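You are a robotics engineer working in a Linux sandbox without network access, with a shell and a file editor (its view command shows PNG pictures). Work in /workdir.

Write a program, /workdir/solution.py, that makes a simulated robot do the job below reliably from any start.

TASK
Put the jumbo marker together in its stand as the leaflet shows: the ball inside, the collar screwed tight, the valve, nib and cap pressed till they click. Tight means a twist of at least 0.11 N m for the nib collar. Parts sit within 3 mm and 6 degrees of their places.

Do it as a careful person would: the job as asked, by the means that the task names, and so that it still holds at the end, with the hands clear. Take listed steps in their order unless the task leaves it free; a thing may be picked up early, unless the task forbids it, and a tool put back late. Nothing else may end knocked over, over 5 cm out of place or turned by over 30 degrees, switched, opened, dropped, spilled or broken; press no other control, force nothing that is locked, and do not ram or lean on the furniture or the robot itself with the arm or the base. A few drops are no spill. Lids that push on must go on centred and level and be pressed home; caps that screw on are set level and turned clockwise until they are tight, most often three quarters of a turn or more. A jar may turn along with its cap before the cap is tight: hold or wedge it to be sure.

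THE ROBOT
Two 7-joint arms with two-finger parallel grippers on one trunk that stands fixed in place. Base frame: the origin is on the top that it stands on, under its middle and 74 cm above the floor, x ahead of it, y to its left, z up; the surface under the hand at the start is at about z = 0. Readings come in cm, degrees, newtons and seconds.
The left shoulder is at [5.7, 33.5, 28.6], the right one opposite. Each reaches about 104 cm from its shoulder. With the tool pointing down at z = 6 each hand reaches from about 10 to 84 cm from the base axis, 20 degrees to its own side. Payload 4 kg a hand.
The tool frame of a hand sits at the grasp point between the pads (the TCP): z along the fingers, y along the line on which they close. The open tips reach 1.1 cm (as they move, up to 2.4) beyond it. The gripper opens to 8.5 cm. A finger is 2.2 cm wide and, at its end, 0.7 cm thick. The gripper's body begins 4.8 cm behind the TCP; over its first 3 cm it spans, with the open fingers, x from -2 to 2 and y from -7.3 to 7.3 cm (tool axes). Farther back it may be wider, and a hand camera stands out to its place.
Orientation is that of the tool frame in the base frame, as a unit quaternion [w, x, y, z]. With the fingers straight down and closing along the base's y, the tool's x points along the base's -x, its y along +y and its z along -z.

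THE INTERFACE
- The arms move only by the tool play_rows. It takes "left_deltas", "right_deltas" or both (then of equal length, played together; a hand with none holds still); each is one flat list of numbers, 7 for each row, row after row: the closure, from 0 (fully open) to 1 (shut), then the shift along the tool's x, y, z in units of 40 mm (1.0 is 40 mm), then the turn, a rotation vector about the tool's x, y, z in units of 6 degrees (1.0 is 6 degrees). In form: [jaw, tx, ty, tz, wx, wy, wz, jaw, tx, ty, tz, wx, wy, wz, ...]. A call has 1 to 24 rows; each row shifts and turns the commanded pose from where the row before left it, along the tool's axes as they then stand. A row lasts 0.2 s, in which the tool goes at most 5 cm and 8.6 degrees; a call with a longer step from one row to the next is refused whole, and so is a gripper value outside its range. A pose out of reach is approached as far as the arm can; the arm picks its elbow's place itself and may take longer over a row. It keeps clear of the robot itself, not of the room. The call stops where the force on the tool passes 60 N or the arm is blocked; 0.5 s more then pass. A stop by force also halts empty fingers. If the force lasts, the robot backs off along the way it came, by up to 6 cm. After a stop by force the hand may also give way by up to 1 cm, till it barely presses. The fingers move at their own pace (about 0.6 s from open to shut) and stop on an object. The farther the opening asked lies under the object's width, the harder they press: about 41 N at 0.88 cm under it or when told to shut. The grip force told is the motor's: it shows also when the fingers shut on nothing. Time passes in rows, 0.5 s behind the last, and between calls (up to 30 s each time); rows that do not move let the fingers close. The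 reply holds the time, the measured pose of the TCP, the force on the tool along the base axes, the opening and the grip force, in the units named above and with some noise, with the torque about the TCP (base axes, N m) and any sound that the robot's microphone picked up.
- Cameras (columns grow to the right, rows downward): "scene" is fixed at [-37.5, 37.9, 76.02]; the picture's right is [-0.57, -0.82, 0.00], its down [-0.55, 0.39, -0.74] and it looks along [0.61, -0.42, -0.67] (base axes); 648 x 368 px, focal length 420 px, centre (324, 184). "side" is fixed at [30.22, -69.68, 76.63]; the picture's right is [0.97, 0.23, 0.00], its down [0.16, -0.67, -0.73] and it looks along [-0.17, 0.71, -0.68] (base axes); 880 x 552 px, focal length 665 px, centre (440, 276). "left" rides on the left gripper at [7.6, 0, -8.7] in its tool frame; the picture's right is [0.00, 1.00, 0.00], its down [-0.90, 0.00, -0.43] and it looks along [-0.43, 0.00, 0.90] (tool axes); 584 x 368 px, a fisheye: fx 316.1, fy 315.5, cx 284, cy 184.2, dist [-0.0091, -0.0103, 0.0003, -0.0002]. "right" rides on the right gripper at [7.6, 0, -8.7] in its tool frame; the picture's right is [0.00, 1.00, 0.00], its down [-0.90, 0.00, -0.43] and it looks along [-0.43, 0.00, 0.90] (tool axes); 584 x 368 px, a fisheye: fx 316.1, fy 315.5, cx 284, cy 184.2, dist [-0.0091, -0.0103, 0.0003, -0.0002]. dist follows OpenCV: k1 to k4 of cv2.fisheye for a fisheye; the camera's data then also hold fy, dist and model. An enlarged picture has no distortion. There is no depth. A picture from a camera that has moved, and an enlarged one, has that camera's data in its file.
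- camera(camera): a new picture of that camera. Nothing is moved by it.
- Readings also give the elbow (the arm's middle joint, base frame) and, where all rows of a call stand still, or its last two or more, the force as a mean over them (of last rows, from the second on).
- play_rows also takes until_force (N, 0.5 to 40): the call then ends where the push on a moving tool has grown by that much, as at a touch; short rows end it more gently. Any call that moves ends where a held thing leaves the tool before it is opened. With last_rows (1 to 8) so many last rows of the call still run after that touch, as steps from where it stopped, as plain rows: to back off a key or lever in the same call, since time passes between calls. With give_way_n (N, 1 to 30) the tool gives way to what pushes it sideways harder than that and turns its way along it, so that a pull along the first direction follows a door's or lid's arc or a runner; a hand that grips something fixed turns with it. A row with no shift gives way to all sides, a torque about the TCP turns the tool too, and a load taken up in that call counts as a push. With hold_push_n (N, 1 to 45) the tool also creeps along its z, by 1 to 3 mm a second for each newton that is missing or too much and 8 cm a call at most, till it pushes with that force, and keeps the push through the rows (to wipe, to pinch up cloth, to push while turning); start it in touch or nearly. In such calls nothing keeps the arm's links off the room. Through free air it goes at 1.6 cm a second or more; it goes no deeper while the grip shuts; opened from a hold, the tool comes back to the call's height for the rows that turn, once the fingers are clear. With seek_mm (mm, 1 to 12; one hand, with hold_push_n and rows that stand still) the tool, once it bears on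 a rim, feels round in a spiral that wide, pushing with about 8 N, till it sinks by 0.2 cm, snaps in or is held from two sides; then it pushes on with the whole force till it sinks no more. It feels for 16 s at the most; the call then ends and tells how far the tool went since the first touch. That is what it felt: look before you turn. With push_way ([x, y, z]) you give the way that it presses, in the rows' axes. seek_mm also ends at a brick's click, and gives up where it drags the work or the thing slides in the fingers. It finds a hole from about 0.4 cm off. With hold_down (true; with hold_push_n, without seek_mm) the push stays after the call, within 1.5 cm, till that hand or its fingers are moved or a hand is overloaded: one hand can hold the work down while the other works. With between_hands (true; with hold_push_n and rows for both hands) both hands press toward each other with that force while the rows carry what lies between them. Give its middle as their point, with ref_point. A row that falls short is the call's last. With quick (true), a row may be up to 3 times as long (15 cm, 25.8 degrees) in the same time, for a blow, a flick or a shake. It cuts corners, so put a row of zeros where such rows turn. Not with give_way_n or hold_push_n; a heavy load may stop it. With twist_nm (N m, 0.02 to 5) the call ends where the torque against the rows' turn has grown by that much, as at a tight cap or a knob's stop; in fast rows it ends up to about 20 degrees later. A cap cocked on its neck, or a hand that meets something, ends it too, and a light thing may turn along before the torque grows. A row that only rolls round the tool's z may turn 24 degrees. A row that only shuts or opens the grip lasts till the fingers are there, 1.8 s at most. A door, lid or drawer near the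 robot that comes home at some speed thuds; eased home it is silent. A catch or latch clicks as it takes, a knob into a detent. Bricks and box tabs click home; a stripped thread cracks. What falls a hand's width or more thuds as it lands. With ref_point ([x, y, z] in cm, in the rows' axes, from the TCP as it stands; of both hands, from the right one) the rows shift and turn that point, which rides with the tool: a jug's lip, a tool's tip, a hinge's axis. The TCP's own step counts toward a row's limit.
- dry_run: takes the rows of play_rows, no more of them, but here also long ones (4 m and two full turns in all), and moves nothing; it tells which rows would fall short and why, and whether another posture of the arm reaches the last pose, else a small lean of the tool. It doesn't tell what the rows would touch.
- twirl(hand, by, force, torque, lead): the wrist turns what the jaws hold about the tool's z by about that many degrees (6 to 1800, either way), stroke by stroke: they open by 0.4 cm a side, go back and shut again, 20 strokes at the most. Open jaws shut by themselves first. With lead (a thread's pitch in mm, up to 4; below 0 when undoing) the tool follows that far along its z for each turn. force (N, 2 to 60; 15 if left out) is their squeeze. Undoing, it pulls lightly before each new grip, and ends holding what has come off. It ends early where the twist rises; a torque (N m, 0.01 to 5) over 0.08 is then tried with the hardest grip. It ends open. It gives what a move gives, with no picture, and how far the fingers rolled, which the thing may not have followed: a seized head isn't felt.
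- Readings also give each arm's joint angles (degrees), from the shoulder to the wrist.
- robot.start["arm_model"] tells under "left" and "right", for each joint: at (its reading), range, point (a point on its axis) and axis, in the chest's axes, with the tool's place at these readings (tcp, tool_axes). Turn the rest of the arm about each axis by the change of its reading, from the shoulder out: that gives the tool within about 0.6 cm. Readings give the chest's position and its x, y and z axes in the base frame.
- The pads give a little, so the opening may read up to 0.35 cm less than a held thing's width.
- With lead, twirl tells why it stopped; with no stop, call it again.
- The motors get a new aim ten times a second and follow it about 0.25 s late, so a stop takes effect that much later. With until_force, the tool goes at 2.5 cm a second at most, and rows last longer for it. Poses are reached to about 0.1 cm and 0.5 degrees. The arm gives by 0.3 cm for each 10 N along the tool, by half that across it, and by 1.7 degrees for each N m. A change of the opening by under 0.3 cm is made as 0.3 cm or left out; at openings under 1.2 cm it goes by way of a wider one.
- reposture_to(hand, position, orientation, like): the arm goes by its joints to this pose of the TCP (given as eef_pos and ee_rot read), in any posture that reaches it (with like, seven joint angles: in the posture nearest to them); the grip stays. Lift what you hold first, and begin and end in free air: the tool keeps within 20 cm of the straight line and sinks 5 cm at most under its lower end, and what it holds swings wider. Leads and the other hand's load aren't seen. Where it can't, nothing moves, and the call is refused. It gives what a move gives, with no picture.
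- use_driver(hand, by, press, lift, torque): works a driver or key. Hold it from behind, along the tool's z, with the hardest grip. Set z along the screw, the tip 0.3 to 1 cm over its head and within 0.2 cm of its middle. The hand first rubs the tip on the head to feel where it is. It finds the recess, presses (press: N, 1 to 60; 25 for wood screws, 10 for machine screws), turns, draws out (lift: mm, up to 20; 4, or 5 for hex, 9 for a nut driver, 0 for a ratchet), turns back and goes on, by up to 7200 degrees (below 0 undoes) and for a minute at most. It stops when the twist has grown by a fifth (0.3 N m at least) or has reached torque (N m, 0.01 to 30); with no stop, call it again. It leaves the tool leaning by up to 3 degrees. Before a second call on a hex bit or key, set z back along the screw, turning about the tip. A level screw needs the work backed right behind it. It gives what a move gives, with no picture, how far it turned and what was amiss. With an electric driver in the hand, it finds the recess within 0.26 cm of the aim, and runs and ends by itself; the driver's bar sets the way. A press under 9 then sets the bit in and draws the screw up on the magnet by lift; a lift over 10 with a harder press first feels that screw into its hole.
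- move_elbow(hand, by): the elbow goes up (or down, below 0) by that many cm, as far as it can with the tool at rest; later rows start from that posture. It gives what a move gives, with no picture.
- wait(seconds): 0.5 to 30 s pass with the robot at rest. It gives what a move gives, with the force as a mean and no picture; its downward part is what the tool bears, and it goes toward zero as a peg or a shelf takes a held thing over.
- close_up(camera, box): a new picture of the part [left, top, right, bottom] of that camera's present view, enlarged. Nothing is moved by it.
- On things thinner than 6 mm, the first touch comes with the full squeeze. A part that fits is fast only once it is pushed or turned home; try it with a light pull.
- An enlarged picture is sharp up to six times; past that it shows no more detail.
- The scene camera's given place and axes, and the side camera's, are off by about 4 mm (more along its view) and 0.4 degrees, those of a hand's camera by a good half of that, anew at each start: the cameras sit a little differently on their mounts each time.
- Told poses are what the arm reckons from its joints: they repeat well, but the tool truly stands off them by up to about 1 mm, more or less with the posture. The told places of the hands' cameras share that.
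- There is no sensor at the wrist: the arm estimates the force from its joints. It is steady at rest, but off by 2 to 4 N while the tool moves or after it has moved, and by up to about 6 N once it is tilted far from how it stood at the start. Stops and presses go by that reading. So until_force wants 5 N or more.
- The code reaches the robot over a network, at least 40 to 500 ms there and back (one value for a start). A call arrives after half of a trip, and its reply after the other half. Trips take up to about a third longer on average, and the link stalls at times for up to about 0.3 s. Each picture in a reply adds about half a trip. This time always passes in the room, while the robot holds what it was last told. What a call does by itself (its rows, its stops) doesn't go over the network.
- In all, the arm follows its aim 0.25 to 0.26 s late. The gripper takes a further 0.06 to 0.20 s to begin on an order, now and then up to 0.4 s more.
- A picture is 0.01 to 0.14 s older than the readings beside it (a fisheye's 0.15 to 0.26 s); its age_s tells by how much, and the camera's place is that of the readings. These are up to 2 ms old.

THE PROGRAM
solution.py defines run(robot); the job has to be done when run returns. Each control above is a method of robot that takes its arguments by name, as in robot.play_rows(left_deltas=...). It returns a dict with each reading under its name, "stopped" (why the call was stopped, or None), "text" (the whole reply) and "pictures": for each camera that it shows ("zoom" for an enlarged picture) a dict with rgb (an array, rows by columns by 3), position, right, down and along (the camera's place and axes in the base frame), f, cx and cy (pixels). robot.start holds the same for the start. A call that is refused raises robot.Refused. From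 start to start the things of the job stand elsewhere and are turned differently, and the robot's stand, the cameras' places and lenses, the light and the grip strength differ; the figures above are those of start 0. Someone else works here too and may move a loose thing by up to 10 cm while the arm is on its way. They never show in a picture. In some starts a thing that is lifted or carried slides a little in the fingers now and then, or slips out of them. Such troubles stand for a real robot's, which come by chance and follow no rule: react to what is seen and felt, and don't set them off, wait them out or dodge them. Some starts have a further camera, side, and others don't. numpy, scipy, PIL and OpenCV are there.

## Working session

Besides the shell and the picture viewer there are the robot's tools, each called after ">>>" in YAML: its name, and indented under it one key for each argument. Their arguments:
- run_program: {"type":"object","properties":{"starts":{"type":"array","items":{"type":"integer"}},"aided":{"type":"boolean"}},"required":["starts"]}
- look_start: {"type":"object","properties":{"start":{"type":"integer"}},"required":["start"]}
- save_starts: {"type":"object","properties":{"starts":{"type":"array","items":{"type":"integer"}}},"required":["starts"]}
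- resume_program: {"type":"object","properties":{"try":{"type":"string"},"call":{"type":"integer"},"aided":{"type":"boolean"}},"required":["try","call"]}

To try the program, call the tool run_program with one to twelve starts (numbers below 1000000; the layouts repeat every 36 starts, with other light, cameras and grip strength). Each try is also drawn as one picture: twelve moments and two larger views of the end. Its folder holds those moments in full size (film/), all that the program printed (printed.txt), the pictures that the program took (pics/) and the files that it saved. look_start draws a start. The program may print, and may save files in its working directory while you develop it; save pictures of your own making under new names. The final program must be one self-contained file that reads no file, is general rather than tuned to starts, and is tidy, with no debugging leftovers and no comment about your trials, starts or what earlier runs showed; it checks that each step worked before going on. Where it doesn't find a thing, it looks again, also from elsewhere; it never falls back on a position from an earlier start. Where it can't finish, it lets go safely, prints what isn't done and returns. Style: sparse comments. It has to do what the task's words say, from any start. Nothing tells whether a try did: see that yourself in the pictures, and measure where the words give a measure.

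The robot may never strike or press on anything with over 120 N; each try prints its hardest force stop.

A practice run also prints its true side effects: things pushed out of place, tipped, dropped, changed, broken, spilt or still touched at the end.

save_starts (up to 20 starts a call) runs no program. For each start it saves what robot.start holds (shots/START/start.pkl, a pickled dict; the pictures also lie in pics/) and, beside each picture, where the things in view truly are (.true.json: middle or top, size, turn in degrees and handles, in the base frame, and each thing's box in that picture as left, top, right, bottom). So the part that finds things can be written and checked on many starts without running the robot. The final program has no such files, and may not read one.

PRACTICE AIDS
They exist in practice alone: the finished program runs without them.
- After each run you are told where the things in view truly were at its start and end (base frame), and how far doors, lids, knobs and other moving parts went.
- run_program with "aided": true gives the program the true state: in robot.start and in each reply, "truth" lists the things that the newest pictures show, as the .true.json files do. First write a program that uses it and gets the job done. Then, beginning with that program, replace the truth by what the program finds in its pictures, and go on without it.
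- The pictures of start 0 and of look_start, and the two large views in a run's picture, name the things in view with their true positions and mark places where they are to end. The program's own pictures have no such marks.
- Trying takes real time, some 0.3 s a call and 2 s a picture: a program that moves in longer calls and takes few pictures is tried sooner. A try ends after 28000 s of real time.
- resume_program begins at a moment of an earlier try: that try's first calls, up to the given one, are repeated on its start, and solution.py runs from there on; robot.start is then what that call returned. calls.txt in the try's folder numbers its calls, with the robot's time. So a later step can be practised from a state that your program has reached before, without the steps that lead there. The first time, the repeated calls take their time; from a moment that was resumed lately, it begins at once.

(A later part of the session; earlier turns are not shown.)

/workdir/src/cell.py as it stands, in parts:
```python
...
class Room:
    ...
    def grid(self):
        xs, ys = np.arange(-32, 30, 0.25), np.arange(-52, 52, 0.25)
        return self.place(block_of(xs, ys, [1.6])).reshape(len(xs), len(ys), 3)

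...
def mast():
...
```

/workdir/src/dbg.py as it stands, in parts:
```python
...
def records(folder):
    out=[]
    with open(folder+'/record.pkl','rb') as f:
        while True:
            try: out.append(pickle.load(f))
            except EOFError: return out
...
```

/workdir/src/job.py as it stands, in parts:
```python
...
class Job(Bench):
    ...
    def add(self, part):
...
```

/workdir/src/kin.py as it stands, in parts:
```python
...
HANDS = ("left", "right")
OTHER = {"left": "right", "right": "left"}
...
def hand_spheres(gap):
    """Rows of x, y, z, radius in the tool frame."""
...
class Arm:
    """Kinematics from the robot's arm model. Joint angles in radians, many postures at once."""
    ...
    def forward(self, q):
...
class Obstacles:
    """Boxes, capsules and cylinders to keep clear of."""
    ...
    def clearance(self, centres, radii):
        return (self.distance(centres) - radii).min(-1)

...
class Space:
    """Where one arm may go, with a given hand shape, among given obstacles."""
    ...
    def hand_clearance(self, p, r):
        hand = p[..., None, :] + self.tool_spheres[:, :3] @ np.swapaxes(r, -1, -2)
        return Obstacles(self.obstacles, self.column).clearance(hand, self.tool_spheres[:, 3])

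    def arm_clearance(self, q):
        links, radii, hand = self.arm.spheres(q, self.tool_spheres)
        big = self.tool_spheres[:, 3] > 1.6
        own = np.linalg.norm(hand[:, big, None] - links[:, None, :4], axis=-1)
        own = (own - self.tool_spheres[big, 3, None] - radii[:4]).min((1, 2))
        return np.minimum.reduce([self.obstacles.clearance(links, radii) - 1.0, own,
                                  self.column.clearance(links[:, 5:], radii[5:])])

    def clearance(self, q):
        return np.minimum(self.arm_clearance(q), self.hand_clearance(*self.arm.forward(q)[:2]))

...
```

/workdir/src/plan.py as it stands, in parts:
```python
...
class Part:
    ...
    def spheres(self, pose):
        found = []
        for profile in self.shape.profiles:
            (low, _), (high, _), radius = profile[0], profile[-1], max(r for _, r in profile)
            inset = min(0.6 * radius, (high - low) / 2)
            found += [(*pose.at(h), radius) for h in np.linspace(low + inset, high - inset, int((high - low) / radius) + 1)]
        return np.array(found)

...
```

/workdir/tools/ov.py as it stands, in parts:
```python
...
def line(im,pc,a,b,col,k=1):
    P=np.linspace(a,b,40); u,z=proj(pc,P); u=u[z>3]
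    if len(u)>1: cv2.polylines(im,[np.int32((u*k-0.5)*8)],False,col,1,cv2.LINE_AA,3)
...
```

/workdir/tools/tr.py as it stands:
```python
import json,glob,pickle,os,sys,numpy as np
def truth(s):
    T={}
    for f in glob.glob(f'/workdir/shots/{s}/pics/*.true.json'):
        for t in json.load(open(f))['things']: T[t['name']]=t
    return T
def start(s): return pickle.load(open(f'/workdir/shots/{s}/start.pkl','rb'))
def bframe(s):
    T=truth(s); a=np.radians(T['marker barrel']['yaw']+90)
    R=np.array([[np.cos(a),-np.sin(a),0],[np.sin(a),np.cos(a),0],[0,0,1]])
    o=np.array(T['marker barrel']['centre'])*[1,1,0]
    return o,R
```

```bash
cd /workdir && cat tools/lib.py | head -30; cat > /tmp/a.py <<'EOF'
exec(open('/workdir/tools/lib.py').read())
import glob
data=[]
for f in sorted(glob.glob('/workdir/runs/02[2-9]*/record.pkl')):
    rec=records(f[:-11]); last=rec[0][2]
    st=rec[0][2]
    for i,(n,k,r) in enumerate(rec[:700]):
        if n=='reposture_to' and 'like' in k:
            h=k['hand']; o=OTHER[h]
            data.append(dict(run=f[14:-11],i=i,h=h,start=np.array(last[h+'_joint angles']),other=np.array(last[o+'_joint angles']),ask=np.array(k['like']),got=None if isinstance(r,str) else np.array(r[h+'_joint angles']),dt=None if isinstance(r,str) else r['time_s']-last['time_s'],gap=last[h+'_finger_gap'],model=st['arm_model'],chest=st['chest position']))
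        if not isinstance(r,str) and 'time_s' in r and 'left_joint angles' in r: last=r
pickle.dump(data,open('/tmp/hops.pkl','wb'))
print(len(data))
for d in data:
    if d['run'].endswith('144') and d['i']>66: continue
    if d['got'] is None or abs(d['got']-d['ask']).max()>6:
        print(d['run'],d['i'],d['h'][0],d['start'].round().astype(int),'->',d['ask'].round().astype(int),'REF' if d['got'] is None else (d['got'].round().astype(int),round(d['dt'],1)))
EOF
python3 /tmp/a.py
```

```text
import sys,glob,os; sys.path.insert(0,'/workdir/tools')
OUT='/tmp/rp'; os.makedirs(OUT,exist_ok=True)
exec(compile(open('/workdir/solution.py').read(),'/workdir/solution.py','exec'))
from tr import truth,start,bframe
class Fake:
    class Refused(Exception): pass
    def __getattr__(s,n): raise SystemExit('tape ended at '+n)
def draw(view,items,size=380):
    im=view.rgb.copy(); im[view.hidden>0]=im[view.hidden>0]*0.6+np.array([0,80,0])
    for shape,pose in items:
        P,N=outline(view,shape.placed(pose.foot,pose.axis),5)
        for u in view.project(P): cv2.circle(im,(int(u[0]*8),int(u[1]*8)),7,(255,0,0),-1,cv2.LINE_AA,3)
    return cv2.resize(im,(size,int(size*im.shape[0]/im.shape[1])),interpolation=cv2.INTER_AREA)
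def sheet(ims,n,out='/tmp/a.png'):
    w=max(i.shape[1] for i in ims); h=max(i.shape[0] for i in ims); W=np.zeros((h*((len(ims)+n-1)//n),w*n,3),np.uint8)
    for k,i in enumerate(ims): W[h*(k//n):h*(k//n)+i.shape[0],w*(k%n):w*(k%n)+i.shape[1]]=i
    cv2.imwrite(out,W[...,::-1])
2794
022_start28 4 r [  9   7 -26 100   1  87 137] -> [ 32  -1   1 108  -9  83 137] (array([ 24,  -1,  -6, 108, -10,  84, 137]), 1.9)
022_start32 1 l [  14   22   33   76  -12   86 -162] -> [  18   -3    1   99   -8   80 -106] (array([  26,   -3,    8,   99,   -7,   80, -107]), 6.6)
022_start9 3 l [ 63  -9  14  93  18  92 138] -> [ 35   3 -12  92  10  90 143] (array([ 44,   3,  -2,  92,  10,  90, 144]), 2.1)
023_start5 18 r [ 31   3  -4 103  -7  85 148] -> [  5   1  -2  97  -4  88 144] (array([ 16,   0,   9,  97,  -4,  88, 145]), 2.2)
024_start108 55 l [-12   6  -9 102   6  80  44] -> [-41  -2  -1  91   0  91  40] (array([-30,  -2,  10,  92,   0,  90,  40]), 2.0)
024_start109 18 r [ 33   4  -3 102  -8  84 142] -> [  6   1  -2  97  -4  87 141] (array([ 18,   1,  10,  97,  -4,  88, 141]), 2.2)
024_start110 36 l [ 33   7  -4  98  -6  86 153] -> [ 6  3 -2 95 -3 88 86] (array([12,  2,  5, 95, -3, 89, 87]), 4.2)
024_start111 30 l [  7  -3  -1 101  -5  88  80] -> [-21  -2   0  91   0  91  20] (array([-8, -2, 12, 92,  0, 91, 20]), 3.9)
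024_start113 17 r [ 33   3  -3 103  -7  85 148] -> [  6   1  -2  97  -4  88 144] (array([ 18,   0,  10,  97,  -4,  88, 144]), 2.1)
024_start113 36 r [ -44   54 -106  117    0   67  128] -> [ -38   53 -142  109  -27   69  112] (array([ -45,   49, -140,  109,  -33,   74,  119]), 2.5)
024_start114 39 r [ 33   5  -8 105   3  87 128] -> [  0  -2   0  91   0  91 120] (array([ 12,  -2,  12,  92,   0,  91, 120]), 2.4)
024_start114 44 l [ -4  24 -37 109  20  80  64] -> [-21  -2   0  91   0  91  20] (array([-27,  -2,  -6,  91,   0,  91,  21]), 3.2)
024_start116 3 r [ 36  16  -6  89   2  76 137] -> [ 37   3  30  91   6  84 142] (array([ 32,   2,  24,  91,   6,  83, 142]), 2.5)
024_start117 7 l [ 79 -13  37  96  18  88 140] -> [ 44   2   1  93  11  88 144] (array([ 53,   2,  11,  93,  11,  88, 145]), 2.5)
024_start117 10 r [ 33  -6  40 113  -6  90 114] -> [ 32  -2  19 109  -8  87 126] (array([ 42,  -2,  30, 109,  -7,  87, 125]), 1.9)
024_start119 51 l [ -9   8  -5 102   3  82 -26] -> [-41  -2  -1  91   0  91 -20] (array([-27,  -2,  13,  92,   0,  91, -20]), 2.3)
025_start146 39 r [ 65  13  -4 113   1  54  20] -> [ 83  -1   3 128  12  43 -43] (array([ 75,  -1,  -5, 128,  11,  43, -42]), 4.0)
025_start146 41 r [ 75  -1  -5 128  11  43 -42] -> [ 69   0 -24 106  20  52 -46] (array([ 80,   0, -12, 106,  20,  52, -46]), 2.3)
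025_start146 55 l [-19 -13   1 108   0  85 110] -> [  8   2   1 109  -7  68  67] (array([  1,   2,  -6, 109,  -6,  68,  67]), 3.0)
025_start146 110 l [-21 -13   0 108   0  85 110] -> [ 16   4   0 106   7  68  92] (array([  8,   4,  -9, 106,   8,  68,  92]), 2.4)
025_start146 122 l [-13  55 -56 108 -11  48 106] -> [-29  72 -52 107 -46  62 148] REF
025_start146 124 l [-22  64 -55 108 -28  55 126] -> [-29  72 -52 107 -46  62 148] REF
025_start146 178 l [  7  -7  -2 105   1  73  80] -> [ 37  -1  -3 103   2  60  49] (array([ 30,  -2, -10, 103,   2,  60,  49]), 2.4)
025_start146 179 l [ 30  -2 -10 103   2  60  49] -> [ 65   4  -4 101   3  48  19] (array([ 59,   4, -11, 101,   4,  48,  17]), 2.3)
025_start146 204 r [-35 -83 -91  82 -13  83 -14] -> [-20 -81 -61  64 -33  84 -48] (array([-18, -74, -76,  63, -18,  79, -57]), 3.9)
025_start146 206 r [ -6 -79 -32  46 -53  84 -82] -> [ -5 -93 -27  46 -28  58 -81] REF
025_start146 207 r [ -6 -79 -32  46 -53  84 -82] -> [ -5 -86 -29  46 -41  71 -81] REF
025_start146 210 r [ -5 -86 -30  46 -40  71 -81] -> [ -5 -93 -27  46 -28  58 -81] REF
025_start147 2 r [ 75 -15  32 104  10  86 138] -> [ 42   2  -1 104  -8  85 144] (array([ 51,   2,   8, 104,  -8,  84, 144]), 2.6)
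025_start147 4 l [ 27  14 -12  86   3  86 141] -> [ 39  -5   1 111  -9  84 138] (array([ 32,  -5,  -6, 111, -10,  84, 139]), 2.0)
025_start147 20 l [ 32  -5  -6 111 -10  84 139] -> [  7  -2  -2 103  -5  84  80] (array([ 15,  -2,   6, 104,  -4,  84,  79]), 4.0)
025_start147 21 l [ 15  -2   6 104  -4  84  79] -> [-19   1   1  96   0  83  20] (array([-1,  1, 20, 96,  0, 83, 20]), 4.0)
025_start147 38 r [ 72  14  -3 112   1  54  15] -> [ 62   1 -26 126  14  44 -53] (array([ 70,   1, -18, 126,  13,  45, -52]), 4.3)
025_start147 60 r [  8  48 -29 127  84 -47  62] -> [  2  61 -26 127 119 -74  34] REF
025_start147 183 r [  2  41 -13 114 -65  80 -11] -> [  7  66 -12 125 -61  83  14] REF
025_start147 185 r [  4  53 -13 120 -63  81   1] -> [  7  66 -12 125 -61  83  14] REF
025_start148 60 l [-24  56 -51 114 -31  46 121] -> [-60  89 -52 124 -58  44 112] REF
025_start148 62 l [-42  73 -52 119 -44  45 116] -> [-60  89 -52 124 -58  44 112] REF
025_start148 157 l [ -20    8  -36  107    9   71 -129] -> [ -38    1    2   96    0   83 -140] (array([ -46,    1,   -6,   96,    0,   83, -140]), 2.4)
025_start148 197 l [ 22 -11  27 126 -30  78 -79] -> [ 59   4  -1 117   0  59 -59] (array([ 52,   4,  -8, 117,   1,  59, -60]), 2.3)
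025_start148 208 l [ 29   2   3 110   0  67 -56] -> [ -6   2   1 103   0  75 -53] (array([ 11,   1,  19, 104,   0,  75, -52]), 2.1)
025_start148 209 l [ 11   1  19 104   0  75 -52] -> [-38   1   2  96   0  83 -50] (array([ -7,   0,  34,  96,   0,  83, -49]), 2.9)
025_start148 228 l [  6  23  16 118 -45  68 -84] -> [-10  57 -14 122 -29  98 -15] REF
025_start148 230 l [ -2  40   2 120 -37  83 -49] -> [-10  57 -14 122 -29  98 -15] REF
025_start148 254 l [ 35   9   4 110   6  68 -46] -> [ 59   3  -1 117   0  60 -59] (array([ 50,   4, -10, 116,   1,  60, -60]), 1.7)
025_start148 263 l [ 50   4 -10 116   1  60 -60] -> [ 20   3  -6 110   1  68 -57] (array([ 32,   2,   6, 110,   0,  68, -56]), 2.1)
025_start148 265 l [ -4   2   3 103   0  76 -53] -> [-38   1   2  96   0  83 -50] (array([-21,   1,  20,  96,   0,  83, -49]), 2.1)
026_start144 21 l [  9  -3   5 104  -4  84 125] -> [-19   1   1  96   0  83 110] (array([ -4,   1,  17,  96,   0,  83, 111]), 1.9)
026_start144 42 r [ 30   2   2 105   4  70 -75] -> [  0   1   0  96   0  83 -90] (array([ 15,   0,  16,  96,   0,  83, -90]), 2.0)
026_start144 53 l [ 25 -62 -95  98   4  57 137] -> [ 32 -69 -65  86   2  56 131] (array([ 36, -49, -93,  86,  39,  65, 102]), 2.7)
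026_start144 54 l [ 36 -49 -93  86  39  65 102] -> [ 35 -60 -59  90  17  61 107] REF
026_start144 55 l [ 36 -49 -93  86  39  65 102] -> [ 35 -55 -76  88  28  63 104] (array([ 36, -43, -91,  88,  45,  72,  91]), 1.6)
026_start144 56 l [ 36 -43 -91  88  45  72  91] -> [ 35 -60 -59  90  17  61 107] REF
026_start144 57 l [ 36 -43 -91  88  45  72  91] -> [ 36 -52 -75  89  31  67  99] (array([ 37, -40, -90,  89,  47,  76,  86]), 1.3)
026_start144 58 l [ 37 -40 -90  89  47  76  86] -> [ 35 -60 -59  90  17  61 107] REF
026_start144 59 l [ 37 -40 -90  89  47  76  86] -> [ 36 -50 -74  90  32  69  96] (array([ 38, -38, -89,  90,  48,  79,  83]), 1.2)
026_start144 60 l [ 38 -38 -89  90  48  79  83] -> [ 35 -60 -59  90  17  61 107] REF
026_start144 61 l [ 38 -38 -89  90  48  79  83] -> [ 36 -49 -74  90  33  70  95] REF
026_start144 62 l [ 38 -38 -89  90  48  79  83] -> [ 37 -44 -82  90  40  74  89] (array([ 38, -39, -88,  90,  47,  79,  83]), 1.3)
026_start144 63 l [ 38 -39 -88  90  47  79  83] -> [ 36 -49 -74  90  33  70  95] REF
026_start144 64 l [ 38 -39 -88  90  47  79  83] -> [ 37 -44 -81  90  40  74  89] REF
026_start144 66 l [ 37 -38 -88  90  46  79  84] -> [ 36 -49 -74  90  33  70  95] REF
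026_start145 19 l [-19   7 -30  97   1  85 125] -> [-19   1   1  96   0  83 110] (array([-26,   1,  -6,  96,   0,  83, 110]), 2.1)
026_start149 17 l [ 30   2  -7 104  -8  84 143] -> [  6   2  -3 100  -4  84  81] (array([ 16,   1,   8, 100,  -4,  84,  82]), 3.9)
026_start149 18 l [ 16   1   8 100  -4  84  82] -> [-19   1   1  96   0  83  20] (array([ 1,  0, 22, 96,  0, 83, 21]), 3.8)
026_start149 37 r [ 66  13  -4 112   1  54  20] -> [ 84  -1   2 128  12  43 -44] (array([ 77,  -1,  -4, 128,  12,  43, -44]), 4.0)
026_start149 138 l [-57  84 -69 120 -22  41 115] -> [-34  97 -57 128 -29  35 149] (array([-23,  83, -41, 129, -52,  51, 174]), 3.7)
026_start149 266 l [-21  55 -32 111 -35  74 148] -> [-41  79 -48 126 -61  98 118] REF
026_start149 267 l [-21  55 -32 111 -35  74 148] -> [-31  67 -40 118 -48  86 133] (array([ -3,  57,   0, 120, -55, 115, 155]), 3.3)
026_start149 268 l [ -3  57   0 120 -55 115 155] -> [-41  79 -48 126 -61  98 118] REF
026_start149 269 l [ -3  57   0 120 -55 115 155] -> [-22  68 -24 123 -58 107 136] (array([ -16,   66,  -15,  123,  122, -114,  -39]), 18.5)
026_start149 270 l [ -16   66  -15  123  122 -114  -39] -> [-41  79 -48 126 -61  98 118] (array([ -30,   70,  -32,  126,  118, -116,  -53]), 1.4)
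026_start149 271 l [ -30   70  -32  126  118 -116  -53] -> [-13  46 -38 127  93 -76  -3] REF
026_start149 273 l [-22  58 -36 126 106 -95 -28] -> [-13  46 -38 127  93 -76  -3] REF
026_start149 275 l [-18  52 -37 126 100 -85 -16] -> [-13  46 -38 127  93 -76  -3] REF
026_start149 277 l [-16  50 -38 126  96 -81  -9] -> [-13  46 -38 127  93 -76  -3] REF
026_start149 279 l [-14  46 -38 127  93 -76  -3] -> [  3  22 -44 128  68 -37  47] REF
026_start149 280 l [-14  46 -38 127  93 -76  -3] -> [ -5  34 -41 127  81 -56  22] (array([ -7,  33, -42, 125,  86, -56,  15]), 2.1)
026_start149 281 l [ -7  33 -42 125  86 -56  15] -> [  3  22 -44 128  68 -37  47] (array([ -3,  22, -47, 125,  83, -38,  28]), 1.8)
026_start150 55 r [-19 -13   1 108   0  85 110] -> [ -6   0   0 120 -25  78  38] (array([-14,   0,  -7, 120, -24,  78,  38]), 4.8)
026_start150 321 l [ -3  25 -35 111  20  76  65] -> [-19   1   1  96   0  83  20] (array([-25,   1,  -5,  96,   0,  83,  20]), 3.0)
026_start150 330 l [-25   1  -5  96   0  83  20] -> [ 0  1  0 96  0 83  0] (array([-14,   2, -14,  95,   0,  83,   0]), 1.9)
026_start151 3 r [ 31 -11  18 103   1  79  86] -> [ -3   0  -1 106 -12  67  62] (array([  4,   0,   7, 107, -12,  67,  62]), 2.4)
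026_start151 78 r [-13  28   7 112 -16  68   3] -> [ 11  -1   8 118  -5  44   1] (array([  4,  -1,   1, 118,  -5,  44,   2]), 2.2)
026_start151 157 r [-41   0 -52  96 -19  78  40] -> [-49   1 -24  96 -10  80  50] (array([-56,   1, -31,  96, -10,  80,  50]), 2.4)
026_start151 158 r [-56   1 -31  96 -10  80  50] -> [-58   1   3  96   0  83  60] (array([-71,   1, -11,  96,   0,  83,  60]), 2.4)
026_start151 167 r [-71   1 -11  96   0  83  60] -> [-37   1  -6 101  -6  75  60] (array([-54,   1, -23, 101,  -5,  75,  60]), 3.2)
026_start151 168 r [-54   1 -23 101  -5  75  60] -> [ -3   0   0 106 -12  67  61] (array([-38,   1, -36, 105, -12,  67,  61]), 3.2)
026_start151 304 r [  2   3   0 109   0  68 -12] -> [-28   2   1 103   0  76 -21] (array([-14,   2,  16, 103,   0,  76, -20]), 2.1)
026_start151 305 r [-14   2  16 103   0  76 -20] -> [-58   1   3  96   0  83 -30] (array([-30,   0,  31,  96,   0,  83, -30]), 2.9)
026_start152 76 l [ -4  -3 -61 118  12  56 134] -> [ -2  -1 -30 107   6  70 112] (array([ -8,  -1, -36, 107,   6,  70, 113]), 2.4)
026_start152 77 l [ -8  -1 -36 107   6  70 113] -> [ 0  1  0 96  0 83 90] (array([-21,   2, -21,  95,   0,  83,  90]), 2.8)
026_start152 100 l [-21   2 -22  95   0  83  90] -> [ 17   1 -30 105  24  70  71] (array([  4,   2, -43, 105,  24,  70,  70]), 2.9)
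026_start152 101 l [  4   2 -43 105  24  70  70] -> [ 56   0 -38 115  47  56  53] (array([ 47,   1, -47, 115,  47,  57,  52]), 3.3)
026_start152 192 l [  7  -2 -36 110   8  67 124] -> [ 0  1  0 96  0 83 90] (array([-14,   1, -14,  95,   0,  83,  90]), 2.8)
026_start153 234 r [  10    9    4  118  -22   59 -116] -> [-19   1   1  96   0  83 -70] (array([-11,   1,   9,  96,   0,  83, -70]), 3.1)
026_start153 291 l [-38 -85 -94  75 -11  93 -52] -> [ -3 -73 -76  54 -10  78 -39] (array([  -4,  -61, -106,   54,   20,   79,  -56]), 2.6)
026_start153 310 l [ -4 -23  -1 120 -40  73 -92] -> [ -4 -59   0 112 -26  70 -92] (array([  44,  -52,  -17,  112,   22,   67, -152]), 3.8)
026_start153 311 l [  44  -52  -17  112   22   67 -152] -> [ -5 -96   0 105 -13  68 -93] REF
026_start153 312 l [  44  -52  -17  112   22   67 -152] -> [  20  -74   -9  108    5   68 -122] (array([-40, -61,  36, 109, -47, 101, -51]), 5.9)
026_start153 313 l [-40 -61  36 109 -47 101 -51] -> [ -5 -96   0 105 -13  68 -93] REF
026_start153 314 l [-40 -61  36 109 -47 101 -51] -> [-22 -78  18 107 -30  84 -72] (array([-43, -69,  36, 107, -43, 102, -49]), 1.2)
026_start153 315 l [-43 -69  36 107 -43 102 -49] -> [ -5 -96   0 105 -13  68 -93] REF
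026_start153 316 l [-43 -69  36 107 -43 102 -49] -> [-24 -82  18 106 -28  85 -71] (array([-47, -70,  41, 106, -43, 105, -43]), 1.1)
026_start153 317 l [-47 -70  41 106 -43 105 -43] -> [ -5 -96   0 105 -13  68 -93] REF
026_start153 318 l [-47 -70  41 106 -43 105 -43] -> [-26 -83  20 105 -28  87 -68] (array([-47, -71,  42, 106, -41, 105, -42]), 0.8)
026_start153 319 l [-47 -71  42 106 -41 105 -42] -> [ -5 -96   0 105 -13  68 -93] (array([  41,  -64,  -63,  103,   49,   94, -165]), 7.2)
026_start153 320 l [  41  -64  -63  103   49   94 -165] -> [  26  -76  -53   87    7   76 -127] (array([  34,  -58,  -78,   87,   34,   85, -153]), 1.5)
026_start153 321 l [  34  -58  -78   87   34   85 -153] -> [ 11 -88 -43  71 -34  59 -89] (array([  20,  -60,  -96,   70,   40,   60, -136]), 2.0)
026_start153 322 l [  20  -60  -96   70   40   60 -136] -> [  -4 -101  -33   55  -76   41  -50] (array([   3,  -68, -118,   55, -112,  -35,   55]), 10.3)
026_start153 344 l [ 37 -59 -74  77   0  84 -70] -> [ 51 -70 -40  90  25  83 -73] (array([  68,  -49,  -67,   90,   50,  104, -101]), 3.3)
026_start155 50 l [-41  23 -28 112   8  70  98] -> [-38   1   2  96   0  83  40] (array([-45,   1,  -5,  96,   0,  83,  40]), 3.9)
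026_start155 123 r [ -3  13 -34 113  21  64 112] -> [ 0  1  0 96  0 83 90] (array([-7,  1, -7, 95,  0, 83, 90]), 2.5)
026_start155 139 r [ 38  17  -1 123 -28  57 112] -> [ 71  -3   1 129  -5  36 151] (array([ 65,  -3,  -5, 129,  -6,  36, 151]), 2.9)
026_start155 213 l [ 61   3  18  78 -23  69 -25] -> [ 39   4   9 102 -26  69 -76] (array([ 44,   4,  15, 102, -27,  69, -75]), 3.6)
026_start155 224 l [ -8  18  -1 125 -41  80  22] -> [ -1   1 -38 125 -18  68  85] (array([  7,   1, -29, 126, -18,  68,  86]), 5.2)
026_start155 275 l [  60    7   -2  114    0   60 -122] -> [ 20   4   0 105   0  71 -96] (array([ 26,   4,   6, 105,   0,  72, -95]), 2.8)
026_start155 276 l [ 26   4   6 105   0  72 -95] -> [-19   1   1  96   0  83 -70] (array([ -9,   1,  11,  96,   0,  83, -69]), 2.7)
026_start155 323 l [ 58   6  -4 113   0  61 -62] -> [ 19   4  -1 104   0  72 -66] (array([ 26,   4,   6, 104,  -1,  72, -65]), 2.8)
026_start155 324 l [ 26   4   6 104  -1  72 -65] -> [-19   1   1  96   0  83 -70] (array([  5,   0,  25,  96,   0,  83, -69]), 3.0)
026_start157 97 r [  1 -13   1 108   0  85  90] -> [ 28   5   1 106 -10  64  57] (array([ 21,   5,  -7, 105,  -9,  64,  56]), 2.6)
026_start157 129 l [  29   31  -20  113  -68   72 -106] -> [  36   42  -16  116  -63  105 -106] REF
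026_start157 162 l [ 36  -2  12  94 -17  49 -97] -> [ 56   2  -1 122   0  56 -87] (array([ 50,   2,  -7, 122,   0,  56, -88]), 2.2)
026_start157 165 l [ 46   2 -11 122   0  56  -2] -> [ 50   2  -7 122   0  56  82] (array([ 42,   2, -15, 122,   1,  56,  82]), 5.1)
026_start157 202 r [  0 -13   0 108   0  85   0] -> [  9   2   0 119 -34  74 -46] (array([  2,   2,  -7, 118, -34,  73, -47]), 3.2)
026_start157 247 l [ -35   69 -108  101   39   72  150] -> [ -36   72 -136   98   61   71  156] (array([ -43,   65, -127,   98,   50,   61,  164]), 1.7)
026_start157 258 r [  0 -13   0 108   0  85   0] -> [ 22   1   0 117  -5  65 -61] (array([ 12,   2, -10, 116,  -5,  65, -62]), 4.0)
026_start157 270 r [ 30  11   0 102   7  75 -49] -> [ 0  1  0 96  0 83  0] (array([10,  1, 10, 96,  0, 83,  0]), 3.2)
026_start158 50 l [-38 -13   2 108   0  85 129] -> [ -7   0   1 106  -1  77 111] (array([-13,   0,  -5, 106,  -1,  77, 111]), 2.3)
026_start158 68 r [  32  -41    9   89  -39   98 -154] -> [  26  -63  -17   67  -55   97 -130] (array([  56,  -40,  -66,   66,    8,   79, -172]), 4.2)
026_start158 81 r [ -31  -81  -92   84  -19   77 -124] -> [ -10  -75  -68   68  -16   55 -133] (array([  -8,  -66,  -85,   68,    8,   54, -148]), 3.0)
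026_start158 84 r [   9  -74  -12   57    2   54 -116] -> [  5 -78  25  61  12  74 -87] (array([-16, -55,  82,  63, -54,  90, -50]), 4.9)
026_start158 85 r [-16 -55  82  63 -54  90 -50] -> [-11 -41  55  78 -36  88 -63] (array([-21, -32,  64,  78, -50,  98, -52]), 2.1)
026_start158 175 l [ -33   13    4  116   -6   67 -137] -> [ -58    1    3   96    0   83 -120] (array([ -52,    1,    9,   96,    0,   83, -119]), 2.0)
026_start158 187 r [ -6  53 -22 114 -41  78 -61] -> [ 19  69   0 133 -87 100  22] REF
026_start158 188 r [ -6  53 -22 114 -41  78 -61] -> [  6  61 -11 123 -64  89 -20] REF
026_start158 250 r [  12  -28    2  102  -33   68 -103] -> [  17  -62    3   88  -17   62 -101] REF
026_start158 251 r [  12  -28    2  102  -33   68 -103] -> [  15  -45    2   95  -25   65 -102] (array([-38, -41,  10,  95, -64, 100, -68]), 3.2)
026_start158 252 r [-38 -41  10  95 -64 100 -68] -> [  17  -62    3   88  -17   62 -101] (array([-28, -50,  34,  88, -69, 100, -63]), 2.1)
026_start158 254 r [-15 -66   5  77 -38  94 -84] -> [  -1  -82  -24   65   -7   88 -105] REF
026_start158 255 r [-15 -66   5  77 -38  94 -84] -> [ -8 -74 -10  71 -23  91 -94] (array([  23,  -49,  -69,   69,   40,   99, -145]), 4.9)
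026_start158 256 r [  23  -49  -69   69   40   99 -145] -> [  -1  -82  -24   65   -7   88 -105] REF
026_start158 257 r [  23  -49  -69   69   40   99 -145] -> [  11  -65  -46   67   16   94 -125] (array([  19,  -54,  -67,   67,   36,  101, -141]), 1.2)
026_start158 258 r [  19  -54  -67   67   36  101 -141] -> [  -1  -82  -24   65   -7   88 -105] REF
026_start158 259 r [  19  -54  -67   67   36  101 -141] -> [   9  -68  -46   66   14   94 -123] (array([  16,  -56,  -69,   66,   36,  102, -140]), 1.2)
026_start158 260 r [  16  -56  -69   66   36  102 -140] -> [  -1  -82  -24   65   -7   88 -105] (array([  15,  -63,  -71,   64,   38,   97, -137]), 1.1)
026_start158 261 r [  15  -63  -71   64   38   97 -137] -> [  12  -98  -53   53   24   82 -126] REF
026_start158 262 r [  15  -63  -71   64   38   97 -137] -> [  13  -80  -62   58   31   90 -131] REF
026_start158 265 r [  14  -78  -68   58   36   92 -134] -> [  12  -98  -53   53   24   82 -126] REF
026_start158 266 r [  14  -78  -68   58   36   92 -134] -> [  13  -88  -61   55   30   87 -130] (array([  15,  -72,  -98,   55,   64,  102, -145]), 2.4)
026_start158 267 r [  15  -72  -98   55   64  102 -145] -> [  12  -98  -53   53   24   82 -126] (array([  15,  -82,  -96,   52,   64,   98, -142]), 1.3)
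026_start158 296 r [  22  -95  -85   58   -1   72 -135] -> [  20  -90  -61   77   -1   78 -113] (array([  24,  -66,  -99,   77,   36,   87, -144]), 3.5)
026_start158 297 r [  24  -66  -99   77   36   87 -144] -> [ 19 -84 -37  96  -1  83 -92] (array([  39,  -51,  -80,   95,   35,   98, -142]), 1.8)
026_start169 2 l [ 55 -13  24 102   8  92 152] -> [ 26   1  -1 105  -5  86 159] (array([ 35,   1,   8, 105,  -5,  86, 159]), 2.0)
026_start169 58 r [ 72  42   0  90  -7  52 -55] -> [ 49  25  11  85 -13  46 -26] (array([ 56,  29,   9,  86,  -9,  47, -36]), 2.2)
026_start169 59 l [-23   1  -3  96   0  83 110] -> [  1  -2   1  98   5  82 133] (array([-13,  -1, -12,  97,   4,  82, 134]), 2.0)
026_start169 60 l [-13  -1 -12  97   4  82 134] -> [ 26  -5   6 100   9  81 156] (array([ 19,  -5,  -1, 100,   8,  81, 157]), 2.5)
026_start169 109 r [ 15   7 -34 109  18  64  81] -> [ 0  1  0 96  0 83 90] (array([-11,   2, -11,  95,   0,  84,  90]), 2.2)
026_start169 223 r [ 40   6  -3 100 -10  84 134] -> [ 0  1  0 96  0 83 90] (array([17,  1, 18, 96,  0, 84, 91]), 3.4)
026_start169 230 r [17  1 18 96  0 84 91] -> [ 42   6   0 100 -10  84 135] (array([ 37,   6,  -7,  99,  -9,  83, 134]), 2.9)
026_start169 231 l [-20   1   0  96   0  83 110] -> [  3   1   0 100  -3  85 134] (array([ -8,   2, -12, 100,  -2,  85, 134]), 2.1)
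026_start169 243 r [ 37   6  -7  99  -9  83 134] -> [ 0  1  0 96  0 83 90] (array([14,  1, 15, 96,  0, 83, 91]), 3.4)
026_start169 250 l [-18   1   3  96   0  83 110] -> [  4   1   1 100  -3  85 134] (array([ -6,   2,  -9, 100,  -2,  84, 134]), 2.0)
026_start169 264 r [ 40   6  -3 100 -10  83 134] -> [ 0  1  0 96  0 83 90] (array([ 6,  1,  7, 96,  0, 83, 91]), 6.7)
026_start169 278 r [ 21   4   0  98  -5  83 112] -> [ 0  1  0 96  0 83 90] (array([10,  1, 11, 96,  0, 83, 91]), 1.9)
026_start169 284 r [10  1 11 96  0 83 91] -> [ 0  1  0 96  0 83 90] (array([10,  1, 11, 96,  0, 83, 91]), 1.3)
026_start172 2 r [ -3  15 -37  97  11  84 140] -> [ 33  -1   2 107 -10  83 136] (array([ 23,  -1,  -8, 107, -10,  83, 136]), 2.6)
026_start172 114 l [-25  62 -42 100 -48  73 156] -> [-17  81 -44 113 -40  64 153] (array([  1,  70, -19, 114, -56,  84, 172]), 2.1)
026_start172 116 r [-38 -26 -13 108 -22  73  64] -> [-24   3  -6 119 -36  74  73] (array([-30,   3, -13, 119, -36,  74,  73]), 2.2)
026_start172 211 r [  18  -75 -109   92   -6   63  -64] -> [  10  -96 -102   72   27   73  -64] REF
026_start172 213 r [  14  -87 -103   82    8   67  -62] -> [  10  -96 -102   72   27   73  -64] REF
026_start172 225 r [-10 -78 -70  77 -39  78 -30] -> [ 16 -75 -48  68 -67  79 -47] (array([ 24, -60, -76,  68, -35,  62, -61]), 2.5)
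026_start172 241 r [ 35 -73 -94 109  37  73 -69] -> [  32  -61  -67   80   19   64 -116] (array([  34,  -43,  -95,   80,   50,   78, -138]), 4.5)
026_start172 248 r [  -5 -105  -59   78  -49   92  -27] -> [ 24 -84 -34  91 -24  69 -24] (array([ 44, -39, -97,  90,  50,  85, -91]), 6.0)
026_start172 249 r [ 44 -39 -97  90  50  85 -91] -> [ 16 -63 -57  99  44  95 -48] (array([ 24, -50, -70,  99,  54, 110, -62]), 2.4)
026_start172 250 r [ 24 -50 -70  99  54 110 -62] -> [-11 -87 -17 108  39 105  -5] REF
026_start172 340 l [ 47  46   0  83 -16  66 -39] -> [ 19  49 -14  95 -33  72  58] (array([ 28,  40, -12, 102, -28,  52,  26]), 4.2)
026_start172 449 r [ 33 -45 -44 117 -16  96 -84] -> [ 21 -64 -17 102  23  58 -62] (array([ 55, -48, -37, 101,  59,  88, -96]), 5.5)
```

```bash
cd /workdir && cat > /tmp/a.py <<'EOF'
exec(open('/workdir/tools/lib.py').read())
data=pickle.load(open('/tmp/hops.pkl','rb'))
arms={}
rows=[]
for d in data:
    if d['run'].endswith('144') and d['i']>66: continue
    if d['run'] not in arms: arms[d['run']]={h:Arm(d['model'][h],np.array(d['chest'])) for h in HANDS}
    A=arms[d['run']]; h=d['h']; arm=A[h]; o=A[OTHER[h]]
    q=np.radians(d['ask'])[None]; p,r,pts,_=arm.forward(q)
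    if d['got'] is None: dev=99
    else:
        pts2=arm.forward(np.radians(d['got'])[None])[2]
        dev=np.linalg.norm(pts2[0,3]-pts[0,3])
    sp=hand_spheres(d['gap'])
    links,radii,hand=arm.spheres(q,sp)
    m=mast(); dm=min(m.clearance(links,radii)[0],m.clearance(hand,sp[:,3])[0])
    l2,r2,h2=o.spheres(np.radians(d['other'])[None],hand_spheres(8.5))
    a=np.vstack([np.c_[links[0],radii],np.c_[hand[0],sp[:,3]]]); b=np.vstack([np.c_[l2[0],r2],np.c_[h2[0],hand_spheres(8.5)[:,3]]])
    do=(np.linalg.norm(a[:,None,:3]-b[:,:3],axis=2)-a[:,3,None]-b[:,3]).min()
    S=Space(arm,Obstacles(),sp)
    own=min(S.arm_clearance(q)[0],S.hand_clearance(p,r)[0])
    mir=np.array([1,1 if h=='left' else -1,1])
    rows.append((dev,d['run'],d['i'],h[0],d['ask'].round().astype(int),(pts[0,3]*mir).round().astype(int),(pts[0,5]*mir).round().astype(int),(p[0]*mir).round().astype(int),round(dm,1),round(do,1),round(own,1)))
pickle.dump(rows,open('/tmp/rows.pkl','wb'))
seen=set()
for r in rows:
    k=(r[1],tuple(r[4]))
    if r[0]>3 and k not in seen:
        seen.add(k); print(round(r[0]),r[1][4:].replace('start',''),*r[2:5],'el',r[5],'wr',r[6],'tcp',r[7],'mast',r[8],'oth',r[9],'own',r[10])
EOF
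python3 /tmp/a.py
```

```text
5 113 36 r [ -38   53 -142  109  -27   69  112] el [31 55 54] wr [24 27 67] tcp [-3 17 58] mast 12.2 oth 29.8 own 19.5
99 146 122 l [-29  72 -52 107 -46  62 148] el [41 53 42] wr [49 30 22] tcp [37  2 25] mast 28.9 oth 36.8 own 23.5
6 146 204 r [-20 -81 -61  64 -33  84 -48] el [-33  19  34] wr [-36  -8  49] tcp [-10 -21  38] mast 8.1 oth 23.6 own 26.6
99 146 206 r [ -5 -93 -27  46 -28  58 -81] el [-36  30  26] wr [-58  17  45] tcp [-52  -6  64] mast 24.2 oth 35.8 own 32.0
99 146 207 r [ -5 -86 -29  46 -41  71 -81] el [-36  30  31] wr [-55  16  52] tcp [-43 -10  62] mast 22.4 oth 36.0 own 30.5
99 147 60 r [  2  61 -26 127 119 -74  34] el [43 32 49] wr [36 21 20] tcp [14 -1 24] mast 10.7 oth 28.9 own 14.7
99 147 183 r [  7  66 -12 125 -61  83  14] el [44 29 46] wr [37 24 16] tcp [17  1 20] mast 10.3 oth 7.6 own 16.3
99 148 60 l [-60  89 -52 124 -58  44 112] el [27 70 30] wr [36 44 14] tcp [43 15 21] mast 33.6 oth 44.4 own 20.4
99 148 228 l [-10  57 -14 122 -29  98 -15] el [41 40 51] wr [42 33 21] tcp [16 18 27] mast 20.5 oth 44.8 own 5.6
15 144 53 l [ 32 -69 -65  86   2  56 131] el [-27  55  43] wr [-40  29  55] tcp [-27   1  55] mast 7.0 oth 40.5 own 26.6
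99 144 54 l [ 35 -60 -59  90  17  61 107] el [-24  55  49] wr [-33  28  63] tcp [-13   4  62] mast -1.5 oth 33.9 own 25.5
8 144 55 l [ 35 -55 -76  88  28  63 104] el [-22  54  52] wr [-37  27  59] tcp [-20   1  58] mast 0.4 oth 36.7 own 25.6
9 144 57 l [ 36 -52 -75  89  31  67  99] el [-21  53  54] wr [-35  26  60] tcp [-15   2  59] mast 0.5 oth 34.3 own 25.1
9 144 59 l [ 36 -50 -74  90  32  69  96] el [-20  53  55] wr [-34  25  61] tcp [-13   2  59] mast -0.4 oth 33.1 own 24.8
99 144 61 l [ 36 -49 -74  90  33  70  95] el [-19  53  56] wr [-33  25  62] tcp [-12   3  59] mast -1.6 oth 32.7 own 24.6
4 144 62 l [ 37 -44 -82  90  40  74  89] el [-17  52  59] wr [-33  25  61] tcp [-13   2  59] mast -1.1 oth 32.8 own 24.1
99 144 64 l [ 37 -44 -81  90  40  74  89] el [-17  52  58] wr [-33  25  61] tcp [-12   2  59] mast -1.4 oth 32.6 own 24.1
13 149 138 l [-34  97 -57 128 -29  35 149] el [40 57 24] wr [35 28 13] tcp [19  1 19] mast 11.2 oth 33.1 own 16.4
99 149 266 l [-41  79 -48 126 -61  98 118] el [37 61 37] wr [38 36 17] tcp [33 20 43] mast 35.9 oth 18.3 own 14.3
19 149 267 l [-31  67 -40 118 -48  86 133] el [39 53 45] wr [43 35 20] tcp [27 11 32] mast 28.2 oth 5.8 own 15.3
5 149 269 l [-22  68 -24 123 -58 107 136] el [42 48 45] wr [40 35 16] tcp [30 13 36] mast 29.7 oth 10.0 own 12.5
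99 149 271 l [-13  46 -38 127  93 -76  -3] el [35 41 58] wr [39 25 31] tcp [31 -4 37] mast 27.9 oth -0.6 own 18.8
99 149 279 l [  3  22 -44 128  68 -37  47] el [22 33 68] wr [29 15 43] tcp [ 29 -14  32] mast 23.7 oth -3.4 own 20.0
9 153 291 l [ -3 -73 -76  54 -10  78 -39] el [-34  32  40] wr [-49   6  51] tcp [-28 -16  45] mast 14.1 oth 38.2 own 28.3
29 153 310 l [ -4 -59   0 112 -26  70 -92] el [-30  31  50] wr [-5 32 69] tcp [20 21 55] mast 19.9 oth 29.1 own 17.8
99 153 311 l [ -5 -96   0 105 -13  68 -93] el [-36  30  24] wr [-31  29  55] tcp [-1 26 63] mast 17.6 oth 36.5 own 20.7
39 153 312 l [  20  -74   -9  108    5   68 -122] el [-32  47  40] wr [-17  36  66] tcp [12 28 60] mast 23.8 oth 39.1 own 17.9
16 153 314 l [-22 -78  18 107 -30  84 -72] el [-32  18  37] wr [-22  31  64] tcp [ 8 26 58] mast 17.9 oth 34.0 own 16.7
19 153 316 l [-24 -82  18 106 -28  85 -71] el [-32  17  34] wr [-25  29  62] tcp [ 6 26 58] mast 17.3 oth 33.7 own 16.4
17 153 318 l [-26 -83  20 105 -28  87 -68] el [-32  15  34] wr [-26  29  61] tcp [ 5 27 58] mast 16.4 oth 33.3 own 16.1
15 153 320 l [  26  -76  -53   87    7   76 -127] el [-31  52  38] wr [-39  27  56] tcp [-14  10  58] mast 4.2 oth 40.8 own 23.5
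21 153 321 l [ 11 -88 -43  71 -34  59 -89] el [-35  42  29] wr [-48  23  51] tcp [-38  -5  57] mast 18.5 oth 39.0 own 28.8
24 153 322 l [  -4 -101  -33   55  -76   41  -50] el [-35  31  20] wr [-56  15  38] tcp [-64 -14  44] mast 24.4 oth 36.6 own 33.2
19 153 344 l [ 51 -70 -40  90  25  83 -73] el [-18  64  43] wr [-29  45  65] tcp [-5 26 66] mast 19.3 oth 47.3 own 22.7
99 157 129 l [  36   42  -16  116  -63  105 -106] el [29 17 60] wr [33  4 32] tcp [ 3 -2 39] mast 5.0 oth 22.9 own 12.7
7 157 247 l [ -36   72 -136   98   61   71  156] el [37 58 42] wr [41 34 62] tcp [46  8 46] mast 35.6 oth 35.4 own 23.9
24 158 68 r [  26  -63  -17   67  -55   97 -130] el [-28  50  47] wr [-30  41  77] tcp [-28  13  66] mast 10.5 oth 46.9 own 21.6
7 158 81 r [ -10  -75  -68   68  -16   55 -133] el [-34  27  39] wr [-38  -2  52] tcp [-17 -25  50] mast 8.6 oth 29.2 own 29.4
22 158 84 r [  5 -78  25  61  12  74 -87] el [-35  37  37] wr [-44  49  65] tcp [-18  61  77] mast 25.9 oth 49.9 own 28.0
8 158 85 r [-11 -41  55  78 -36  88 -63] el [-21  29  61] wr [-16  55  78] tcp [14 55 72] mast 19.5 oth 48.3 own 24.4
99 158 187 r [ 19  69   0 133 -87 100  22] el [43 21 44] wr [32 24 15] tcp [23 -5 20] mast 12.6 oth 30.0 own 14.6
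99 158 188 r [  6  61 -11 123 -64  89 -20] el [42 29 49] wr [39 24 19] tcp [21  0 23] mast 15.0 oth 31.9 own 16.8
99 158 250 r [  17  -62    3   88  -17   62 -101] el [-29  45  48] wr [-16  41  77] tcp [10 25 79] mast 17.7 oth 45.2 own 25.9
26 158 251 r [  15  -45    2   95  -25   65 -102] el [-23  41  58] wr [ 1 36 79] tcp [24 18 68] mast 21.8 oth 44.2 own 24.7
99 158 254 r [  -1  -82  -24   65   -7   88 -105] el [-36  33  34] wr [-45  20  61] tcp [-16  11  69] mast 4.5 oth 43.3 own 24.8
27 158 255 r [ -8 -74 -10  71 -23  91 -94] el [-34  28  40] wr [-35  22  71] tcp [-6 13 70] mast 3.8 oth 42.4 own 24.1
10 158 257 r [  11  -65  -46   67   16   94 -125] el [-32  41  46] wr [-39  21  69] tcp [-9 14 69] mast 4.8 oth 44.7 own 21.8
10 158 259 r [   9  -68  -46   66   14   94 -123] el [-33  40  44] wr [-40  20  67] tcp [-10  13  68] mast 4.8 oth 44.5 own 21.8
99 158 261 r [  12  -98  -53   53   24   82 -126] el [-35  42  22] wr [-59  27  34] tcp [-45  14  58] mast 27.3 oth 44.6 own 27.1
99 158 262 r [  13  -80  -62   58   31   90 -131] el [-34  44  35] wr [-54  24  50] tcp [-30  13  66] mast 14.0 oth 45.2 own 24.1
12 158 266 r [  13  -88  -61   55   30   87 -130] el [-35  43  29] wr [-57  25  42] tcp [-37  14  63] mast 20.1 oth 45.0 own 25.4
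17 158 296 r [  20  -90  -61   77   -1   78 -113] el [-33  48  28] wr [-49  25  43] tcp [-27   5  48] mast 11.3 oth 38.0 own 25.2
28 158 297 r [ 19 -84 -37  96  -1  83 -92] el [-33  47  32] wr [-34  27  57] tcp [-5 16 53] mast 9.7 oth 39.2 own 18.6
4 169 58 r [ 49  25  11  85 -13  46 -26] el [18 20 67] wr [41  1 56] tcp [50 -9 28] mast 22.3 oth 24.4 own 28.2
15 172 114 l [-17  81 -44 113 -40  64 153] el [45 46 36] wr [43 23 14] tcp [22  1 19] mast 13.6 oth 33.1 own 20.2
99 172 211 r [  10  -96 -102   72   27   73  -64] el [-35  41  23] wr [-49  14  16] tcp [-32  -8  28] mast 19.3 oth 38.8 own 26.8
12 172 225 r [ 16 -75 -48  68 -67  79 -47] el [-33  45  39] wr [-45  25  60] tcp [-48  -1  45] mast 25.2 oth 39.7 own 27.5
4 172 240 r [ 36 -78 -88 109  32  69 -64] el [-27  58  37] wr [-36  28  35] tcp [-13   9  44] mast 4.1 oth 38.3 own 21.2
14 172 241 r [  32  -61  -67   80   19   64 -116] el [-25  53  48] wr [-40  28  61] tcp [-23   3  63] mast 3.6 oth 40.5 own 26.6
34 172 248 r [ 24 -84 -34  91 -24  69 -24] el [-32  51  33] wr [-37  33  58] tcp [-19   8  58] mast 6.1 oth 40.3 own 24.7
11 172 249 r [ 16 -63 -57  99  44  95 -48] el [-30  44  47] wr [-26  16  60] tcp [ 3 25 63] mast 11.3 oth 39.6 own 19.3
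99 172 250 r [-11 -87 -17 108  39 105  -5] el [-35  25  31] wr [-22  19  59] tcp [-8 44 49] mast 11.7 oth 36.3 own 12.4
8 172 340 l [ 19  49 -14  95 -33  72  58] el [36 23 56] wr [50 10 32] tcp [29 -2 13] mast 17.7 oth 36.2 own 24.0
24 172 449 r [ 21 -64 -17 102  23  58 -62] el [-29  47  47] wr [-15  31  70] tcp [15 26 71] mast 18.3 oth 30.1 own 24.3
```

```bash
cd /workdir && cat > /tmp/a.py <<'EOF'
import pickle,numpy as np
import matplotlib; matplotlib.use('Agg'); import matplotlib.pyplot as plt
rows=pickle.load(open('/tmp/rows.pkl','rb'))
dev=np.array([r[0] for r in rows]); el=np.array([r[5] for r in rows],float); wr=np.array([r[6] for r in rows],float); tcp=np.array([r[7] for r in rows],float); q=np.array([r[4] for r in rows])
sh=np.array([5.7,33.5,28.6]); line=wr-sh; line/=np.linalg.norm(line,axis=1)[:,None]
e=el-sh; e-=line*(e*line).sum(1)[:,None]; up=np.array([0,0,1.])-line*line[:,2:]; 
sw=np.degrees(np.arccos(np.clip((e*up).sum(1)/np.linalg.norm(e,axis=1)/np.linalg.norm(up,axis=1),-1,1)))
f,ax=plt.subplots(2,2,figsize=(14,10))
for a,(x,y,xl,yl) in zip(ax.ravel(),[(el[:,0],sw,'elbow x','swivel'),(wr[:,2],tcp[:,2]-wr[:,2],'wrist z','tcp-wrist z'),(el[:,0],el[:,2],'el x','el z'),(wr[:,0],wr[:,2],'wr x','wr z')]):
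    for m,c in((dev<=3,'g'),((dev>3)&(dev<99),'r'),(dev==99,'k')): a.scatter(x[m],y[m],c=c,s=8 if c=='g' else 20)
    a.set_xlabel(xl); a.set_ylabel(yl); a.grid()
plt.tight_layout(); plt.savefig('/tmp/a.png',dpi=80)
EOF
python3 /tmp/a.py
```

```text
Traceback (most recent call last):
  File "/tmp/a.py", line 2, in <module>
    import matplotlib; matplotlib.use('Agg'); import matplotlib.pyplot as plt
    ^^^^^^^^^^^^^^^^^
ModuleNotFoundError: No module named 'matplotlib'
```

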